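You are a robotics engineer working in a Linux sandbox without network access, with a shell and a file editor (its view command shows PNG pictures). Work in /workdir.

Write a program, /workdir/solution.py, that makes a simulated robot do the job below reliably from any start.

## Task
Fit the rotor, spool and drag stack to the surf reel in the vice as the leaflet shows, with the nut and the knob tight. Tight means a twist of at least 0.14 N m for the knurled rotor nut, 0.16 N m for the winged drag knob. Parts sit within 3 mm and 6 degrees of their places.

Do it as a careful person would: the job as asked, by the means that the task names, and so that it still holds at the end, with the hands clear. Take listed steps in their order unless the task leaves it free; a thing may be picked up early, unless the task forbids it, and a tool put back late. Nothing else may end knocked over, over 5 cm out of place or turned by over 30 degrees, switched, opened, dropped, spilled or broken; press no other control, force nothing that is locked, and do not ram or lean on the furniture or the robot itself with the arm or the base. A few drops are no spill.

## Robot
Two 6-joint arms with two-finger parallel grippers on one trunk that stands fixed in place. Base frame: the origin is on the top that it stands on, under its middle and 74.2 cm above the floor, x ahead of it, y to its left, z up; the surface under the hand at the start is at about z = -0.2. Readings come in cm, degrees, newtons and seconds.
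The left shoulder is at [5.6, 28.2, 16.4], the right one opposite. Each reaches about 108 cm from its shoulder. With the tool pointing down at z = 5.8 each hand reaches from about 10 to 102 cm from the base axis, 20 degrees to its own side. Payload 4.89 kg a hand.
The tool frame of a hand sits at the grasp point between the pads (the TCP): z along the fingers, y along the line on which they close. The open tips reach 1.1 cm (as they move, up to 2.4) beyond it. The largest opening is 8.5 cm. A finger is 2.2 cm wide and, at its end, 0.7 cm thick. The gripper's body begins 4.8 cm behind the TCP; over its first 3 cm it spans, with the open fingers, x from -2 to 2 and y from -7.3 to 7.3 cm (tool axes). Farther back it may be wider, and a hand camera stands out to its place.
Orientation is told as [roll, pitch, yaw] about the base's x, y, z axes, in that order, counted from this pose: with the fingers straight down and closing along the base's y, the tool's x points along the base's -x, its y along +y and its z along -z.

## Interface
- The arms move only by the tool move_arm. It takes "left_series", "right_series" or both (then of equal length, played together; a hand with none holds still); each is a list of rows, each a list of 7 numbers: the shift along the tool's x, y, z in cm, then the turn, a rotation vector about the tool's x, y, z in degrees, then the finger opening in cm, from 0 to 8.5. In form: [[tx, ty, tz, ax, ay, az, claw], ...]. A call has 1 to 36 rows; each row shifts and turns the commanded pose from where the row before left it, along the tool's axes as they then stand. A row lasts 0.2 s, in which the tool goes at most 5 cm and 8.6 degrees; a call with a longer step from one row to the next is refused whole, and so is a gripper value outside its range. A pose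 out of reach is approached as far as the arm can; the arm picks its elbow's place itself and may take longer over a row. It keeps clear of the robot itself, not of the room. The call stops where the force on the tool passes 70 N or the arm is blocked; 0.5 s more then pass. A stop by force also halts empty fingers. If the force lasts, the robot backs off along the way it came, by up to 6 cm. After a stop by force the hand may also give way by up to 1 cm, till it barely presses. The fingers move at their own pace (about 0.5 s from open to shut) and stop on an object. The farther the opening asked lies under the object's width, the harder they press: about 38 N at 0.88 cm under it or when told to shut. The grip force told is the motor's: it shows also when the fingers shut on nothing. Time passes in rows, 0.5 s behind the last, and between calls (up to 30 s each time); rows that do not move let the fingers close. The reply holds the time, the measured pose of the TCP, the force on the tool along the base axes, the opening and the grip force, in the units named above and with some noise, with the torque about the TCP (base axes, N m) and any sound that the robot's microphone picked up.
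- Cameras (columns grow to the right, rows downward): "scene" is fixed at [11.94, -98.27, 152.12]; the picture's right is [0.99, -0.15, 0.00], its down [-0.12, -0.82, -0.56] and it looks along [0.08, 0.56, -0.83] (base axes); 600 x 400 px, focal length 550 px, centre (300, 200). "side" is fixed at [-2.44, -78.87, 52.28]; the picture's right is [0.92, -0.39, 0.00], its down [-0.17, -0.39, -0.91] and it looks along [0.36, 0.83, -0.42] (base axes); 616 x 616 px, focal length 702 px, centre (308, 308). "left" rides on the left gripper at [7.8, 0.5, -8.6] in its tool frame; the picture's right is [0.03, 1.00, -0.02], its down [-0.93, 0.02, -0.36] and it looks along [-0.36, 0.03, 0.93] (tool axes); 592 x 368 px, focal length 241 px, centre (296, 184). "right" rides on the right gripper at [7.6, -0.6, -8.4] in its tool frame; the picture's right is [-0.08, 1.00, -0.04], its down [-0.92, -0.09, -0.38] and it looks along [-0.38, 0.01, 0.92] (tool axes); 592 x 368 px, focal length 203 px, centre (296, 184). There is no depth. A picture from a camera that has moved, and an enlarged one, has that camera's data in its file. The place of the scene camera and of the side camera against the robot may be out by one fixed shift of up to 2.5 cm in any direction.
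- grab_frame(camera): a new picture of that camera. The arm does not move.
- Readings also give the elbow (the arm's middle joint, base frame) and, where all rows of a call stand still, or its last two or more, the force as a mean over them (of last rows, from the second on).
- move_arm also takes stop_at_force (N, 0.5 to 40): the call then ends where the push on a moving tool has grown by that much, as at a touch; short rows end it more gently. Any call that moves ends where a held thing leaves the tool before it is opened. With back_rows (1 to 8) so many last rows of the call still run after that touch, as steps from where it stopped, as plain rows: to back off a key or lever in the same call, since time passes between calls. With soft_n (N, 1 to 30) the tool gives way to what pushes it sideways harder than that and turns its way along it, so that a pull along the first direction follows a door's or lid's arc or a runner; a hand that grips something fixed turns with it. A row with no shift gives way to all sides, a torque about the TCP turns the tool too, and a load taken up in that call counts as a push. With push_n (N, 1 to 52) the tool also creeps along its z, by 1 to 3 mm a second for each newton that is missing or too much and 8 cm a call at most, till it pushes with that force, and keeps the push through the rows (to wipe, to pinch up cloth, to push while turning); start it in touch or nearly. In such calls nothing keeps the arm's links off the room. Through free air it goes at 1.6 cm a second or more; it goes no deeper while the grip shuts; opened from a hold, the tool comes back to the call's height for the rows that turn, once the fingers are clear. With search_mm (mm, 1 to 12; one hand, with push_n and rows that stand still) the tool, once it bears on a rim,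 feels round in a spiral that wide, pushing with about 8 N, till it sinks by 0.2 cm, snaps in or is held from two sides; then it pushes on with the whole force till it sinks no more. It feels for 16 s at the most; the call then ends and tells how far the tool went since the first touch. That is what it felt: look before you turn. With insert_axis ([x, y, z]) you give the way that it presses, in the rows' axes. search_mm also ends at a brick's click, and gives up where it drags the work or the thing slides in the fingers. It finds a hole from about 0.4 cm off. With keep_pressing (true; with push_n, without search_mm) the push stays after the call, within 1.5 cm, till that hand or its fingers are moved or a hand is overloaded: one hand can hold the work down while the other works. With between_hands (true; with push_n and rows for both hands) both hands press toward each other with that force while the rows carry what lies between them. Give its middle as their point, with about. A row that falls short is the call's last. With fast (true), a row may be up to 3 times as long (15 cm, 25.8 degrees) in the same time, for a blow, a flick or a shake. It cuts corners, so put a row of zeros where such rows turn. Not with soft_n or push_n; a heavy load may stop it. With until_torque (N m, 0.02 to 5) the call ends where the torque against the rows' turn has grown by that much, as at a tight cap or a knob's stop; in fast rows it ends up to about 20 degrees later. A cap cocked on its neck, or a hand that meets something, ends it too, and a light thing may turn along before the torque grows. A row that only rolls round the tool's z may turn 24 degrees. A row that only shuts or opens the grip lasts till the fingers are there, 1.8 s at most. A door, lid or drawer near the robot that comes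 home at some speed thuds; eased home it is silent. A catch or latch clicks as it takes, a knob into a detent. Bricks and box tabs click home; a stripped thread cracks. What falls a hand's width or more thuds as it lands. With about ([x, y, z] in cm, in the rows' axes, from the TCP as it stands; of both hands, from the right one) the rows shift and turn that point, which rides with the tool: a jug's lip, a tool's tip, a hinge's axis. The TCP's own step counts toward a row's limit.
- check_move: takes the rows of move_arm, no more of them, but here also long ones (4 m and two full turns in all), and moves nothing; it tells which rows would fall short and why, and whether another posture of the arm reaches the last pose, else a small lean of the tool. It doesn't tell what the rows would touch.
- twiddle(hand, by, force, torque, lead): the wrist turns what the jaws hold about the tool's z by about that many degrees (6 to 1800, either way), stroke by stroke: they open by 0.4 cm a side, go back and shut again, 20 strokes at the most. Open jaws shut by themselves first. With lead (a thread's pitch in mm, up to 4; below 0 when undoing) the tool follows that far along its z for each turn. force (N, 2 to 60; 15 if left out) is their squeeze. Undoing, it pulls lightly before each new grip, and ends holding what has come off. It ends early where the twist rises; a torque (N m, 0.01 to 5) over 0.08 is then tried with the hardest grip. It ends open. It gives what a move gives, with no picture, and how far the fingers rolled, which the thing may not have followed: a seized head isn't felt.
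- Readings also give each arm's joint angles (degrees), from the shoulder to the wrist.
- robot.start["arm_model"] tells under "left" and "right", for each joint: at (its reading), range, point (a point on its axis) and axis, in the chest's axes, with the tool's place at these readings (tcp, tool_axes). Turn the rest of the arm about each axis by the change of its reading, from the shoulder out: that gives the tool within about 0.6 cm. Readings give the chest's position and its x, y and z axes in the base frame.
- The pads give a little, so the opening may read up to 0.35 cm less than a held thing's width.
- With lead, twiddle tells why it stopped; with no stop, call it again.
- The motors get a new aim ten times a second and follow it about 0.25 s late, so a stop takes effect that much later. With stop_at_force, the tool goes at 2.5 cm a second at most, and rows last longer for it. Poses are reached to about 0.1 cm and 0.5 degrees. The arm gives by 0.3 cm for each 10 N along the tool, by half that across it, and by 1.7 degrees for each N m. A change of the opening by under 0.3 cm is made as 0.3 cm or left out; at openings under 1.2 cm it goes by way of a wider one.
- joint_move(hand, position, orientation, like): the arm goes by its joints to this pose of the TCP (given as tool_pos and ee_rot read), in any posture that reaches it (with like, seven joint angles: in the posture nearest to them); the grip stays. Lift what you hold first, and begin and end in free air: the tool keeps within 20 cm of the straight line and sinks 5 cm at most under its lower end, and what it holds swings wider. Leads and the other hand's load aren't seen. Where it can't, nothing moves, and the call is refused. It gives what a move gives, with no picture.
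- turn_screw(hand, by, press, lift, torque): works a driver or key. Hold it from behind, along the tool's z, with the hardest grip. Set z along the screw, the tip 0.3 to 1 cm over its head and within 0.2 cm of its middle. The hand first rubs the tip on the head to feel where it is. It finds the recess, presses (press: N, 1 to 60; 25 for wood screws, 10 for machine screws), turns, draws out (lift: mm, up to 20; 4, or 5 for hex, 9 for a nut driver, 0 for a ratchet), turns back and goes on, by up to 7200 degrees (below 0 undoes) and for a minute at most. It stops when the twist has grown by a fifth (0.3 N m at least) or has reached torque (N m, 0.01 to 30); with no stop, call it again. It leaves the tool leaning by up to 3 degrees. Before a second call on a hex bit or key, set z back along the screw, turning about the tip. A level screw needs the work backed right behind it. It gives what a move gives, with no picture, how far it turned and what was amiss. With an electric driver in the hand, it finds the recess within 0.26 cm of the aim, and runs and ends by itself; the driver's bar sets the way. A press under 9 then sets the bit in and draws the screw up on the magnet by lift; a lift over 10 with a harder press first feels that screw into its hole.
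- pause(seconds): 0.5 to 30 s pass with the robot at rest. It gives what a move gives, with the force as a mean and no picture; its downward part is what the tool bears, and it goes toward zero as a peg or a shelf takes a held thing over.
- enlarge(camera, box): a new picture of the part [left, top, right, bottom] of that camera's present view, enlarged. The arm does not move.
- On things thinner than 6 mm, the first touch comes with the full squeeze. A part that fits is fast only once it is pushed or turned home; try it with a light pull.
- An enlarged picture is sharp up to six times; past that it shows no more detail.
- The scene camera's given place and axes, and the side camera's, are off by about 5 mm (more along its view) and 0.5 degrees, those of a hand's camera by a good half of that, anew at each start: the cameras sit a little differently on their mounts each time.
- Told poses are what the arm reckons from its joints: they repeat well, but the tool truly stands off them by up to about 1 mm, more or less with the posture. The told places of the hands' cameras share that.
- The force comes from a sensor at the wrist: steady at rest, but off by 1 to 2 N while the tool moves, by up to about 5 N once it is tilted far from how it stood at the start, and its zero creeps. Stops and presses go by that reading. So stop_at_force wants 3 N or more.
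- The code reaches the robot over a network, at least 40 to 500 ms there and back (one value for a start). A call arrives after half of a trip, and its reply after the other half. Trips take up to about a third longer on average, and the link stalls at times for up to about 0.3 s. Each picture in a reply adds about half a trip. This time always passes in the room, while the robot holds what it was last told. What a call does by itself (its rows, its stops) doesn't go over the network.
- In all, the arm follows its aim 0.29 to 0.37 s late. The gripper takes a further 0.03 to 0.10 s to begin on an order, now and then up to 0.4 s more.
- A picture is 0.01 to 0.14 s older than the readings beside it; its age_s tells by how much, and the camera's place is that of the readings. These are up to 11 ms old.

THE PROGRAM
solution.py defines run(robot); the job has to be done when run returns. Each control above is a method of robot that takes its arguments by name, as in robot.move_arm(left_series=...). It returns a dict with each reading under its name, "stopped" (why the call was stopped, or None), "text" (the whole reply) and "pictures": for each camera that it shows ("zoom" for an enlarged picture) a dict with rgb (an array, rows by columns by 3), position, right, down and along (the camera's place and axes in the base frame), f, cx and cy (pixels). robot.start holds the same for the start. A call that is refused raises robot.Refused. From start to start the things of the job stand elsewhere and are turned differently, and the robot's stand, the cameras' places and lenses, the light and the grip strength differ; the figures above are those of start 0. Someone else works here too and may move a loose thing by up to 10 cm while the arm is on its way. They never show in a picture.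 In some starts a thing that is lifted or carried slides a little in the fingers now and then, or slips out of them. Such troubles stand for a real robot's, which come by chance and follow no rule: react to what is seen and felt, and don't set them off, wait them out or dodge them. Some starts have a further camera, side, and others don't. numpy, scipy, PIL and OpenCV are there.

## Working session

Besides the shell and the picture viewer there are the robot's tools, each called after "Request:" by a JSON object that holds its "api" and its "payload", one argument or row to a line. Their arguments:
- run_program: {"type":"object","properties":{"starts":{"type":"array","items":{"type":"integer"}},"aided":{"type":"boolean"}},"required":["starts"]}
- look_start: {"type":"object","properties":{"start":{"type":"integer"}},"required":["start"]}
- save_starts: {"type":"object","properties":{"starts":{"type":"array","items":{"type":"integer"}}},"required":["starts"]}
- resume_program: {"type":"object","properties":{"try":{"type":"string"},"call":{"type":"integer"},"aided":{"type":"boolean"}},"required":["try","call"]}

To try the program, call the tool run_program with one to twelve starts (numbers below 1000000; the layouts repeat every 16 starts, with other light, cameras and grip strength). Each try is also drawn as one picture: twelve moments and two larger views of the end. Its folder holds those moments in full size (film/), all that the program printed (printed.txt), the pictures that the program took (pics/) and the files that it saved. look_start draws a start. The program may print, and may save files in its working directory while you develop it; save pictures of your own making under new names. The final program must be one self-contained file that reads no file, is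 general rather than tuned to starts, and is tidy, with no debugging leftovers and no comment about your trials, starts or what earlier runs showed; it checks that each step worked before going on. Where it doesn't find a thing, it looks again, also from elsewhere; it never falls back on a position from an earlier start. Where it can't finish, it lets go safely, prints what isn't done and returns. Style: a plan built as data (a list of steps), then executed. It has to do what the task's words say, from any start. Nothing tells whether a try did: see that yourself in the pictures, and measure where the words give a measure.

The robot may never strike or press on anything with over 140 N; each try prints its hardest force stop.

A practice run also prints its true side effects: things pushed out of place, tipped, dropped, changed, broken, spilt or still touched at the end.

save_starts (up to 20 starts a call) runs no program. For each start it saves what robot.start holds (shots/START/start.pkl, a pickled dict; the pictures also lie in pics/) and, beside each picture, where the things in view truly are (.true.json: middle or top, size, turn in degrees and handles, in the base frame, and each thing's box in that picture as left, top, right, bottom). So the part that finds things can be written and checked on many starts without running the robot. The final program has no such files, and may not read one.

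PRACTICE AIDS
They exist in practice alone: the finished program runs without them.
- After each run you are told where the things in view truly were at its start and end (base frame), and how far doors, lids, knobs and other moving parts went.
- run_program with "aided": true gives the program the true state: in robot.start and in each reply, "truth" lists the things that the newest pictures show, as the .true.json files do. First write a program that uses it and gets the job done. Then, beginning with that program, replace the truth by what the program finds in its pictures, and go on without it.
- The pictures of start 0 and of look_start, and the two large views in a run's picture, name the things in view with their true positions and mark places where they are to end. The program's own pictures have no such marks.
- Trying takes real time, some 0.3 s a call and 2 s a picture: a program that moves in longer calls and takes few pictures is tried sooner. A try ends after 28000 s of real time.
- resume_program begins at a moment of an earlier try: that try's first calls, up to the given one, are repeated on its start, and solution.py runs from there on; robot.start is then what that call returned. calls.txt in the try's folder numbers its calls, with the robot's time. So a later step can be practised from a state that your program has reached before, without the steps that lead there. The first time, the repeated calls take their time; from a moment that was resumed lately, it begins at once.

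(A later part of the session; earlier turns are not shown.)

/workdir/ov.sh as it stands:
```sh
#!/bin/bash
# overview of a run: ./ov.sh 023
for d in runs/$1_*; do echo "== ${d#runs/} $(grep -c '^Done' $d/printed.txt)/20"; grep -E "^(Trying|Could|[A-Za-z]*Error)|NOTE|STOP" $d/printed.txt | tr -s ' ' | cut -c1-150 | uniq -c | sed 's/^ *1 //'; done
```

```bash
cd /workdir; cp -r src old/src_023; ./ov.sh 023; python st.py 023 | grep -E "^(inspect|seated|pressed|aligned)"
```

```text
== 023_start32 15/20
 STOP 149 stopped in row 5 (right hand): the held thing left the tool; the comma [ 41.61 -11.28 16.27]
Trying again: a part slipped out of the fingers.
 NOTE 382 heard: thud
 STOP 382 stopped in row 15 (left hand): the held thing left the tool; the comma [28.71 -0.32 21.01]
Trying again: a part slipped out of the fingers.
 STOP 445 stopped in row 2 (left hand): it sank and bears again, or is held from [28.8 -0.36 17.43]
 STOP 470 stopped in row 2 (left hand): it sank and bears again, or is held from [28.76 -0.35 17.42]
TypeError: 'NoneType' object is not subscriptable
== 023_start33 20/20
 STOP 439 stopped in row 2 (left hand): it sank and bears again, or is held from [31.52 -0.06 17.63]
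 STOP 542 stopped in row 2 (left hand): it sank and bears again, or is held from [31.04 0.05 19.51]
== 023_start37 20/20
      2 Trying again: a pose is out of the left arm's reach.
== 023_start38 17/20
 STOP 350 stopped in row 2 (right hand): it sank and bears again, or is held fro [29.02 -2.37 15.38]
     10 Trying again: the left hand has no view of a spot.
Could not fit the winged drag knob: the winged drag knob could not be brought to the shaft.
== 023_start39 20/20
 STOP 482 stopped in row 2 (left hand): it sank and bears again, or is held from [29.63 0.94 18.03]
 STOP 535 stopped in row 2 (left hand): it sank and bears again, or is held from [30.26 0.82 19.84]
== 023_start40 20/20
      2 Trying again: the left arm has no clear way.
 STOP 550 stopped in row 2 (left hand): it sank and bears again, or is held from [28.99 0.77 17.65]
== 023_start46 17/20
Trying again: the fingers met something beside the winged drag knob.
      2 Trying again: the hand met something on its way to the winged drag knob.
Trying again: the fingers met something beside the winged drag knob.
Trying again: the fingers did not shut squarely on the winged drag knob.
 STOP 713 stopped in row 4 (left hand): the held thing left the tool; the comman [24.27 5.44 7.3 ]
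Trying again: a part slipped out of the fingers.
Could not fit the winged drag knob: the winged drag knob is nowhere to be seen.
== 023_start51 20/20
 STOP 406 stopped in row 2 (left hand): it sank and bears again, or is held from [31.77 -1.23 17.28]
 STOP 431 stopped in row 2 (left hand): it sank and bears again, or is held from [31.73 -1.25 17.27]
== 023_start57 20/20
 STOP 428 stopped in row 2 (left hand): it sank and bears again, or is held from [34.71 34.01 17.46]
 STOP 530 stopped in row 2 (left hand): it sank and bears again, or is held from [34.77 33.99 17.44]
== 023_start61 20/20
 STOP 466 stopped in row 2 (left hand): it sank and bears again, or is held from [32.43 2.77 17.22]
inspect support bearin:.88..1 clutch:.9...97 hood:.89...96 rotor:.74...87 nut:.88...99 wheel:.96..1 spool:.86...94 carbon:.85...97 steel:.83..1 bronze:.83..1 plate:.86..1 knob:.72...94
inspect colour bearin:.94...99 clutch:.95...99 hood:.99...99 rotor:.6...99 nut:.98...98 wheel:.99...99 spool:.99...99 carbon:.99...99 steel:.99...99 bronze:.57...99 plate:.94...99 knob:.62...89
seated support bearin:.45...88 carbon:.68...9 steel:.73...89 bronze:.72...9
seated colour bearin:.18...66 carbon:.81...96 steel:.78...98 bronze:.33...9
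pressed excess clutch:-.05...05 hood:-.03...07 rotor:-.07...02 nut:-.08...02 nutT:-.05...06 wheel:-.04...06 spool:-.1...04 carbon:-.01..-.01 plate:-.13..-.03 knob:-.09..-0 knobT:-.05...04 bearin:-.12..3.05
aligned support rotor:.73...8
aligned error rotor:-2.84..1.71
seated-FALSE support carbon:.58...74
seated-FALSE colour carbon:...3
inspect-FALSE support nut:.75...76 knob:.51...55
inspect-FALSE colour nut:.25...39 knob:.37...74
```

```bash
cd /workdir && ls && wc -l src/*.py
```

```text
base.py
build.sh
cal0.py
carve.npy
dbg.py
e1.py
e2.py
e3.py
e4.py
ed.py
kin0.py
lg.py
lib.py
m.png
meas1.py
meas2.py
meas3.py
meas4.py
mont.py
mv.py
off.py
old
ortho.py
ov.sh
pics
pr.py
prof.py
reels.pkl
runs
shots
sm.py
solution.py
src
st.py
start0
sv.py
t1.py
t10.py
t11.py
t12.py
t13.py
t14.py
t15.py
t16.py
t17.py
t18.py
t19.py
t2.py
t20.py
t21.py
t22.py
t23.py
t24.py
t25.py
t26.py
t27.py
t3.py
t4.py
t5.py
t6.py
t7.py
t8.py
t9.py
tab.py
tab2.py
tru.py
tune.py
tune2.py
v1.py
v2.py
x10.py
x11.py
x5.py
x6.py
x7.py
x8.py
x9.py
x_am4.py
x_common.py
x_trace.py
  112 src/a_geometry.py
   77 src/b1_shapes.py
  204 src/b2_parts.py
  289 src/c_vision.py
  136 src/d_bench.py
  207 src/e_arm.py
  157 src/f_pilot.py
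  473 src/g_job.py
   94 src/h_plan.py
 1749 total
```

```bash
cd /workdir && cat src/g_job.py
```

```text
# ---------------------------------------------------------------- the work

ATTEMPTS = 10        # how often a part is gone for
FINGER_PLAY = 1.0    # by how much the fingers open wider than a part
DEEPEST = -6.95      # how far down the shaft the fingertips get before the palm meets its tip
TILTS = (-30, -20, -10, 0, 10, 20, 30, 40, 50, 58)
GAUGE_VIEWS = ((-90, 14, 8), (-90, -22, 7), (-30, 0, 7), (30, 0, 15), (90, -22, 7), (90, 14, 8))   # yaw, tilt, distance


@dataclass
class Grasp:
    cost: float
    arm: Arm
    grip: Grip
    local: np.ndarray   # the tool's pose in the part's frame
    opening: float


class Job:
    """The skills from which the steps of the plan are made."""

    def __init__(self, robot, parts):
        self.bench = Bench(parts)
        self.pilot = Pilot(robot, self.bench)
        self.tips = {}     # the reel's frame as each arm has measured it
        self.yaws = {}     # how each fitted part is turned against the reel

    # -------- looking round

    def survey(self):
        bench = self.bench
        for arm in self.pilot.arms:
            for x, y in ((36, 26), (36, 8), (18, 8), (18, 26)):
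                bench.pictures += self.pilot.look_down(x, -y * arm.linkage.inward, [arm])
        bench.find_reel()
        bench.map_surroundings()

    def gauge(self, arm):
        """Measures the shaft from several sides, and with it how the camera truly sits on the hand."""
        tip, views = place(self.bench.reel), []
        for yaw, tilt, distance in GAUGE_VIEWS:
            tool = hand_down(tip, heading(tip - arm.linkage.shoulder) + yaw) @ turn(Y * tilt) @ shift(-Z * distance)
            if self.pilot.can_stand(arm, tool):
                self.pilot.travel(arm, tool)
                views.append(arm.look_at(tip - Z * 5, 4.6))
        if len(views) >= 4 and (tip := arm.camera.calibrate(views, tip)) is not None:
            self.tips[arm] = shift(tip)
        self.trace("gauge", SHAFT, self.tips.get(arm), views, x=np.r_[place(arm.camera.correction), rotvec_of(arm.camera.correction)], good=float(arm in self.tips))

    def measure_reel(self):
        for arm in 2 * self.pilot.arms[::-1]:
            if arm not in self.tips:
                self.gauge(arm)
            if arm in self.tips:
                self.bench.reel[:3, 3] = place(self.tips[arm])
        if not self.tips:
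            raise Trouble("the shaft could not be measured")
        self.bench.fix_reel(place(self.bench.reel))
        for tip in self.tips.values():
            tip[:3, :3] = self.bench.reel[:3, :3]

    def bother(self, arm, spot):
        """How unhandy it is for an arm to work at this spot."""
        return abs(norm((spot[:2] - arm.linkage.shoulder[:2])) - 45) / 40 + 0.25 * (arm is not self.pilot.arm)

    def arms_for(self, spot):
        return sorted(self.tips, key=lambda arm: self.bother(arm, spot))

    def overlooks(self):
        return carry(self.bench.reel, grid([-14, 2, 16], [-28, -9, 9, 28], [0]).reshape(-1, 3))[:, :2]

    def look_down(self, spot):
        pictures = self.pilot.look_down(*spot[:2], self.arms_for(spot))
        for picture in pictures:
            self.bench.note(picture)
        return pictures

    def take_stock(self):
        """Picks out the parts in the pictures, and looks at what is least well seen while any is missing."""
        bench = self.bench
        for picture in bench.pictures:
            bench.note(picture)
        spots = list(self.overlooks())
        while spots and not bench.all_sighted():
            distances = cdist(spots, [place(picture.pose)[:2] for picture in bench.pictures]).min(1)
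            if distances.max() < 14:
                break
            bench.pictures += self.look_down(spots.pop(distances.argmax()))
        bench.map_surroundings()

    # -------- finding a part

    def inspect(self, arm, part, spot):
        """Looks closely at a spot. Returns the part's pose there and the pictures, or None if it is not there."""
        pictures = self.pilot.close_ups(arm, spot + Z * part.height / 2, part.radius)
        pose, support = hunt(part, spot, pictures)
        colour = np.mean([likeness(part, pose, picture) for picture in pictures])
        self.trace("inspect", part, pose, pictures, support=support, colour=colour, foot=pose[2, 3] - self.bench.height)
        if support < 0.6 or support * colour < 0.42 or not -0.4 < pose[2, 3] - self.bench.height < 2.2:
            return None
        if part.radius * np.radians(tilt_of(pose)) < 0.2:
            pose = shift(part.middle(pose) - Z * part.height / 2) @ turn(Z * heading(pose[:3, 0]))
        return pose, pictures

    def spots_to_try(self, part, last_seen):
        """Where the part may be: first by the pictures at hand, then by new ones, the nearest to its last place first."""
        yield from self.bench.leads(part, 0.45)[:4]
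        for spot in sorted(self.overlooks(), key=lambda spot: norm(spot - last_seen[:2])):
            self.look_down(spot)
            yield from self.bench.leads(part, 0.4)[:2]
        yield from self.bench.leads(part, 0.15)[:6]

    def find(self, part, last_seen):
        for spot in self.spots_to_try(part, last_seen):
            for arm in self.arms_for(spot):
                with contextlib.suppress(Trouble):
                    if found := self.inspect(arm, part, spot):
                        return found
                    break
            self.bench.forget(spot, 1.6, [part])
        raise Trouble(f"the {part.name} is nowhere to be seen")

    # -------- taking it

    def clutter(self, part, pose, pictures):
        """Low things next to the part on which a fingertip might land: edges that stand up, or what covers the bench."""
        chart, top = Chart(place(pose) - part.radius - 2, place(pose) + part.radius + 2, 0.04), pose[2, 3] + BOARD
        found = np.ones(chart.shape, bool)
        for picture in pictures:
            flat = picture.from_above(cv2.GaussianBlur(picture.colours, (0, 0), 1), chart, top - 0.1)
            sharp = norm(cv2.Laplacian(cv2.GaussianBlur(np.log(flat + 20), (0, 0), 1), -1)) > 0.025
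            sharp, bare = ndimage.binary_dilation(sharp, iterations=2), is_bare(cv2.blur(flat, (5, 5)))
            brink = np.all([ndimage.binary_dilation(ndimage.binary_erosion(side, iterations=12, border_value=1), iterations=26)
                            for side in (bare, ~bare)], axis=0)
            found &= ndimage.binary_erosion(picture.from_above(picture.unhidden, chart, top), iterations=8)
            found &= sharp | ~bare if pose[2, 3] < self.bench.height + 0.5 else sharp & ~brink
        places = chart.places(4 * np.argwhere(found[::4, ::4]))
        places = places[norm(places - part.middle(pose)[:2]) > part.radius + 0.4]
        return balls(np.c_[places, np.full(len(places), top)], 0)

    def best_grasp(self, arm, part, pose, clutter, failed):
        obstacles = self.pilot.surroundings(arm, place(pose))
        floor = 0.15 - BOARD * self.bench.on_post(pose)
        choices = []
        for grip in part.grips:
            for yaw, tilt, play in itertools.product(grip.yaws, TILTS, (FINGER_PLAY, FINGER_PLAY / 2)):
                local = grip.tool(yaw, tilt, floor)
                if local is not None:
                    tool = pose @ local
                    repeats = sum(min(abs(old[:3, 1] @ tool[:3, 1]), old[:3, 2] @ tool[:3, 2]) > 0.85 for old in failed)
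                    effort = norm(rotvec_of(inverse(arm.tool) @ tool)) / 1500
                    cost = grip.demerit + max(tilt / 45, -tilt / 15) + 0.6 * (FINGER_PLAY - play) + effort + 3 * repeats
                    choices.append(Grasp(cost, arm, grip, local, grip.width + play))
        best = Grasp(np.inf, arm, None, None, 0)
        for grasp in sorted(choices, key=lambda grasp: grasp.cost):
            if grasp.cost >= best.cost:
                break
            tool = pose @ grasp.local
            if arm.linkage.posture(tool @ shift(-Z * 6)) is None:
                continue
            swept = hand_boxes(grasp.opening)
            swept[:, 2, 0] -= 8
            lowest = carry(tool, corners_of(swept))[..., 2].min(1) - self.bench.height
            room = min(self.pilot.room(arm, tool, swept, obstacles, low=True), lowest[4:].min())
            in_the_way = np.sum(np.clip(1 - gaps_to_boxes(swept[:2], tool, clutter) / 0.6, 0, 1))
            grasp.cost += crowding(room) + min(in_the_way / 25, 1.5) + 10 * max(0.05 - lowest[:2].min(), 0)
            best = min(best, grasp, key=lambda grasp: grasp.cost)
        return best

    def choose_grasp(self, part, pose, pictures, failed):
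        """The best grasp of either arm. If it is the other arm's, that one takes its own look at the part."""
        clutter, looker = self.clutter(part, pose, pictures), self.pilot.arm
        grasp = min((self.best_grasp(arm, part, pose, clutter, failed) for arm in self.tips),
                    key=lambda grasp: grasp.cost + self.bother(grasp.arm, place(pose)))
        self.trace("grasp", part, pose, pictures, cost=grasp.cost, side=grasp.arm.side, tilt=angle_between(-Z, grasp.local[:3, 2]), _clutter=clutter, _local=grasp.local)
        if grasp.cost > 30:
            raise Trouble(f"neither hand can get at the {part.name}")
        if grasp.arm is not looker:
            found = self.inspect(grasp.arm, part, place(pose))
            if found is None:
                raise Lost(f"the {part.name} has been moved")
            pose = found[0]
            grasp = self.best_grasp(grasp.arm, part, pose, clutter, failed)
        return grasp, pose

    def back_out(self, arm, least=3):
        arm.glide(self.pilot.standoff(arm, arm.tool, -arm.tool[:3, 2], least), 2)

    def take(self, part, pose, grasp):
        arm, tool = grasp.arm, pose @ grasp.local
        arm.claw = grasp.opening
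        hover = tool @ shift(-Z * (part.height - grasp.grip.low + 0.9))
        self.pilot.travel(arm, self.pilot.standoff(arm, hover, -tool[:3, 2], 5))
        try:
            if arm.feel(hover, TOUCH, 0.45):
                raise Trouble(f"the hand met something on its way to the {part.name}")
            arm.settle(hover)
            picture = arm.look_at(part.middle(pose), 1.15 * part.radius + 0.8)
            picture.mask(self.pilot.surroundings(arm, place(pose)), part.middle(pose))
            now, support = refine(part, pose, [picture], near(pose, [0.02] * 3 + [0.5] * 3, pose))
            self.trace("hover", part, now, [picture], support=support, colour=likeness(part, now, picture), d=place(now) - place(pose))
            if support < 0.3:
                raise Lost(f"the {part.name} has been moved")
            arm.feel(tool, TOUCH, 0.3)
            if norm(place(arm.tool) - place(tool)) > 0.25:
                raise Trouble(f"the fingers met something beside the {part.name}")
            arm.grip(0)
            self.trace("gripped", part, pose, [], w=arm.opening, F=arm.force)
            if abs(arm.opening - grasp.grip.width) > 0.35:
                raise Trouble(f"the fingers did not shut squarely on the {part.name}")
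        except Trouble:
            arm.grip(max(arm.opening + 0.4, grasp.opening))
            self.back_out(arm)
            raise
        arm.load = part, inverse(arm.tool) @ pose
        self.bench.forget(place(pose), part.radius + 0.7)
        arm.glide(shift((1.2 if self.bench.on_post(pose) else 0.3) * pose[:3, 2]) @ arm.tool, 0.4)
        self.back_out(arm)

    def check_load(self, arm):
        """Sees how the part lies in the fingers now. Returns how far it is off from where it was thought to be."""
        part, held = arm.load
        if min(abs(arm.opening - grip.width) for grip in part.grips) > 0.5:
            raise Lost(f"the {part.name} slipped out of the fingers")
        pose = arm.tool @ held
        picture = arm.look_at(part.middle(pose), 1.15 * part.radius + 0.9)
        pinch = arm.tool @ shift(Z * (finger_reach(arm.opening) - 0.5))
        now, support = refine(part, pose, [picture], near(pose, [0.03, 0.02, 0.02, 1, 1, 1], pinch))
        self.trace("held", part, now, [picture], support=support, colour=likeness(part, now, picture), d=place(inverse(arm.tool) @ now) - place(held), r=rotvec_of(inverse(arm.tool) @ now @ inverse(held)), _expected=pose)
        if support < 0.65:
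            guesses = [pinch @ shift(Z * depth) @ turn([roll, pitch, 0]) @ inverse(pinch) @ pose
                       for depth in (-0.3, 0, 0.3, 0.6) for roll in (-3, 0, 3) for pitch in range(-24, 25, 8)]
            slid = locate(part, guesses, within(1.1, 0.1, 0.15, step=0.04) @ pinch[:3, :3].T, [picture],
                          near(pose, [0.2, 0.02, 0.1, 2, 4, 1], pinch))
            now, support = max((now, support), slid, key=lambda fit: fit[1])
            self.trace("slid", part, now, [picture], support=support, colour=likeness(part, now, picture), d=place(inverse(arm.tool) @ now) - place(held), r=rotvec_of(inverse(arm.tool) @ now @ inverse(held)))
        if support > 0.45:
            arm.load = part, inverse(arm.tool) @ now
        return np.max(norm(moved(arm.load[1], part.body) - moved(held, part.body)))

    # -------- putting it on the shaft

    def on_shaft(self, arm, height, yaw=0.0):
        return self.tips[arm] @ shift(Z * height) @ turn(Z * yaw)

    def awkwardness(self, arm, tool, opening):
        """How cramped a pose at the shaft is, and how far the hand has to turn to take it."""
        obstacles = self.pilot.surroundings(arm, place(self.bench.reel))
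        if arm.linkage.posture(tool, spare=5) is None:
            return np.inf
        room = self.pilot.room(arm, tool, hand_boxes(opening), obstacles)
        return crowding(room) + norm(rotvec_of(inverse(arm.tool) @ tool)) / 1500

    def roomiest_yaw(self, arm, yaws, height, local, opening):
        """The best of these turns about the shaft for a hand that stands so against this height on the shaft."""
        return min(yaws, key=lambda yaw: self.awkwardness(arm, self.on_shaft(arm, height, yaw) @ local, opening))

    def foot_height(self, arm):
        return (inverse(self.tips[arm]) @ arm.tool @ arm.load[1])[2, 3]

    def rise(self, arm):
        arm.glide(self.pilot.standoff(arm, arm.tool, Z, max(self.bench.reel[2, 3] + 4 - arm.tool[2, 3], 1)), 2)

    def thread(self, arm, step):
        """Lowers the part in the fingers over the shaft as far as the hand can go, and lets go of it."""
        part, held = arm.load
        yaws = range(0, 360, 15) if step.yaw is None else [step.yaw]
        yaw = self.yaws[part] = self.roomiest_yaw(arm, yaws, step.seat, inverse(held), arm.opening + FINGER_PLAY)

        def tool_for(height):
            return self.on_shaft(arm, height, yaw) @ inverse(arm.load[1])

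        self.pilot.travel(arm, tool_for(3))
        for attempt in range(4):
            for _ in range(4):
                arm.glide(tool_for(1), 1)
                if self.check_load(arm) < 0.2:
                    break
            arm.settle(tool_for(0.5))
            fingertips = carry(inverse(arm.load[1]), Z * finger_reach(arm.opening))[2]
            lowest = max(step.seat - 0.15, DEEPEST - fingertips)
            hit = arm.feel(tool_for(max(lowest, -0.8)), TOUCH, 0.15)
            self.trace("down", part, None, [], hit=hit, foot=self.foot_height(arm), F=arm.force)
            if self.foot_height(arm) > -0.3:
                arm.play([arm.tool] * 2, push_n=6, search_mm=3, insert_axis=(-arm.tool[2, :3]).tolist())
                self.trace("searched", part, None, [], foot=self.foot_height(arm), F=arm.force, text=arm.readings["stopped"])
            elif not hit:
                arm.feel(tool_for(lowest), TOUCH, 0.4)
                self.trace("down", part, None, [], foot=self.foot_height(arm), F=arm.force)
            if self.foot_height(arm) < -0.25:
                arm.release(arm.opening + FINGER_PLAY)
                self.rise(arm)
                return
        self.rise(arm)
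        raise Trouble(f"the {part.name} does not go over the shaft")

    def press(self, arm, step, force):
        """Presses on a fitted part with the fingertips, astride the shaft. Returns by how much they stop too high."""
        opening, face = step.press.opening, step.press.face
        local = hand_down(Z * finger_reach(opening))
        expected = max(step.seat + face, step.press.deepest)
        yaws = range(0, 360, 30) if len(step.part.yaws) == 1 else self.yaws[step.part] + np.array([90, 270])
        yaw = self.roomiest_yaw(arm, yaws, expected, local, opening)

        def tool_for(height):
            return self.on_shaft(arm, max(height, step.press.deepest), yaw) @ local

        above = tool_for(max(expected, 0) + 2.5)
        arm.claw = opening
        self.pilot.travel(arm, above)
        if not arm.feel(tool_for(expected + 0.5), TOUCH, 0.5) or force > TOUCH:
            arm.feel(tool_for(expected - 0.5), force, 0.12)
        excess = arm.tool[2, 3] - tool_for(expected)[2, 3]
        self.trace("pressed", step.part, None, [], excess=excess, F=arm.force)
        arm.glide(above, 2.5)
        return excess

    def put_back(self, arm, pose, grasp):
        """Sets the part in the fingers down where it was taken from."""
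        tool = pose @ grasp.local
        tool = shift(place(pose) - place(tool @ arm.load[1])) @ tool
        self.pilot.travel(arm, self.pilot.standoff(arm, shift(Z) @ tool, -tool[:3, 2], 5))
        if not arm.feel(shift(Z) @ tool, TOUCH, 0.45):
            arm.feel(tool, TOUCH)
        arm.release(grasp.opening)
        self.back_out(arm)

    def sees_seated(self, arm, step):
        """Whether the camera shows the part on its seat, from where the hand is or else from two more sides."""
        part, pictures = step.part, []
        seat = self.on_shaft(arm, step.seat, self.yaws[part])
        while len(pictures) < 3:
            pictures.append(self.pilot.close_up(arm, part.middle(seat), part.radius, pictures) if pictures
                            else arm.look_at(part.middle(seat), part.radius + 1.5))
            pose, support = refine(part, seat, pictures[-1:], near(seat, [0.02] * 3 + [0.5] * 3, seat))
            self.trace("seated", part, pose, pictures[-1:], support=support, colour=likeness(part, pose, pictures[-1]))
            if support > 0.5 and likeness(part, pose, pictures[-1]) > 0.42:
                return True
        return False

    def is_home(self, arm, step):
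        """Whether the part is on its seat. Where the fingertips reach it, they press it home and feel its height."""
        within_reach = step.seat + step.press.face > step.press.deepest
        if not within_reach and self.sees_seated(arm, step):
            return True
        for force in (10, 20, 35):
            excess = self.press(arm, step, force)
            if excess < 0.22:
                return (within_reach and excess > -0.25) or self.sees_seated(arm, step)
        raise Trouble(f"the {step.part.name} sticks {excess:.1f} cm above its seat")

    def align(self, arm, step):
        """Turns a fitted part about the shaft until it stands as the leaflet shows."""
        part, seat = step.part, self.on_shaft(arm, step.seat, step.yaw)
        for _ in range(4):
            pictures = self.pilot.close_ups(arm, part.middle(seat), part.radius)
            pose, support = locate(part, [seat @ turn(Z * yaw) for yaw in range(0, 360, 4)], within(0.1, 0.1, 0.1), pictures)
            error = heading((inverse(seat) @ pose)[:3, 0])
            self.trace("aligned", part, pose, pictures, support=support, error=error)
            if abs(error) < 3:
                return
            turns = [seat @ turn(Z * yaw) for yaw in np.linspace(error, 0, int(abs(error) / 3) + 2)]
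            hold = min((grip.tool(yaw, 0, 0) for grip in part.grips for yaw in grip.yaws),
                       key=lambda hold: sum(self.awkwardness(arm, end @ hold, 2) for end in (turns[0], seat)))
            apart = arm.claw = part.grips[0].width + FINGER_PLAY
            self.pilot.travel(arm, self.pilot.standoff(arm, turns[0] @ hold, Z, 5))
            if not arm.feel(turns[0] @ hold, TOUCH, 0.4):
                arm.grip(0)
                arm.play([pose @ hold for pose in turns[1:]], stop_at_force=15)
                arm.grip(apart)
            self.rise(arm)
        raise Trouble(f"the {part.name} stays turned by {error:.0f} degrees")

    def fit(self, step):
        part, failed, last_seen = step.part, [], place(self.bench.reel)
        for _ in range(ATTEMPTS):
            pose, pictures = self.find(part, last_seen)
            self.yaws.pop(part, None)
            grasp = None
            try:
                grasp, pose = self.choose_grasp(part, pose, pictures, failed)
                self.take(part, pose, grasp)
                self.thread(grasp.arm, step)
            except Trouble as trouble:
                print(f"Trying again: {trouble}.")
                if grasp and not isinstance(trouble, Lost):
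                    failed.append(pose @ grasp.local)
                if grasp and grasp.arm.load:
                    self.put_back(grasp.arm, pose, grasp)
            arm = self.pilot.arm
            last_seen = carry(arm.tool, Z * 2)
            over_shaft = part in self.yaws and norm((last_seen - place(self.bench.reel))[:2]) < 6
            if over_shaft and self.is_home(arm, step):
                if step.yaw is not None:
                    self.align(arm, step)
                self.bench.mount(part, self.on_shaft(arm, step.seat, self.yaws[part]))
                return
            self.bench.forget(place(pose), 1.6, [part])
            self.look_down(last_seen)
        raise Trouble(f"the {part.name} could not be brought to the shaft")

    # -------- screwing it down

    def wring(self, arm, enough):
        """Grips the part and turns it on in small steps. Returns the greatest twist that it has withstood."""
        arm.rest()
        idle, greatest = arm.moment[2], 0.0
        arm.grip(0)
        for _ in range(12):
            arm.play([arm.tool @ turn(Z * 3.5)])
            at_once = arm.moment[2]
            arm.rest()
            greatest = max(greatest, (at_once + arm.moment[2]) / 2 - idle)
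            self.trace("twist", None, None, [], M=(at_once + arm.moment[2]) / 2 - idle, w=arm.opening)
            if greatest >= enough:
                break
        return greatest

    def tighten(self, step):
        """Screws a part down in half turns, then wrings it until it withstands well over the twist asked for."""
        arm, part, grip = self.pilot.arm, step.part, step.part.grips[0]
        height, apart, twists = step.seat + THREAD_LENGTH, 2 * part.radius + FINGER_PLAY, []
        tools = [self.on_shaft(arm, height, self.yaws[part]) @ grip.tool(yaw, 0, 0) for yaw in grip.yaws]
        tool = min((tool for tool in tools if arm.linkage.posture(tool) is not None),
                   key=lambda tool: abs(arm.linkage.posture(tool)[5] + 50))
        arm.claw = apart
        self.pilot.travel(arm, self.pilot.standoff(arm, tool, Z, 3))
        if arm.feel(tool, TOUCH, 0.5):
            raise Trouble(f"the fingers do not get round the {part.name}")
        for _ in range(30):
            arm.settle(tool)
            if not twists:
                arm.grip(0)
                stroke = 90 - arm.posture[5]
                resisted = arm.play(arm.roll(stroke), until_torque=0.12, push_n=3)
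                self.trace("stroke", part, None, [], stopped=bool(resisted), M=arm.moment[2], F=arm.force, w=arm.opening)
                arm.grip(apart)
                height = max(height - THREAD_PITCH * stroke / 360, step.seat)
            if twists or resisted:
                twist = self.wring(arm, 1.6 * step.twist)
                arm.grip(apart)
                if twist > step.twist:
                    twists.append(twist)
                if twist >= 1.6 * step.twist or sum(twist > 1.15 * step.twist for twist in twists) == 3:
                    break
            arm.follow(arm.roll(-180 if arm.posture[5] > 30 else 0))
            tool = self.on_shaft(arm, height) @ grip.tool(heading(-(inverse(self.tips[arm]) @ arm.tool)[:3, 0]), 0, 0)
        else:
            raise Trouble(f"the {part.name} does not get tight")
        self.yaws[part] = heading(-(inverse(self.tips[arm]) @ arm.tool)[:3, 0])
        self.rise(arm)
        excess = self.press(arm, step, TOUCH)
        if excess > 0.25:
            raise Trouble(f"the {part.name} is fast {excess:.1f} cm above its seat")

    # -------- leaving

    def let_go(self):
        """Frees the working hand wherever it is. What it holds is first lowered until it rests on something."""
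        arm = self.pilot.arm
        if arm.load:
            arm.feel(shift(Z * (self.bench.height - arm.tool[2, 3])) @ arm.tool, TOUCH, 0.45)
        arm.release(arm.opening + FINGER_PLAY)
        self.back_out(arm)

    def withdraw(self):
        for arm in self.pilot.arms:
            self.pilot.park(arm)

    def trace(self, *a, **k):
        pass
```

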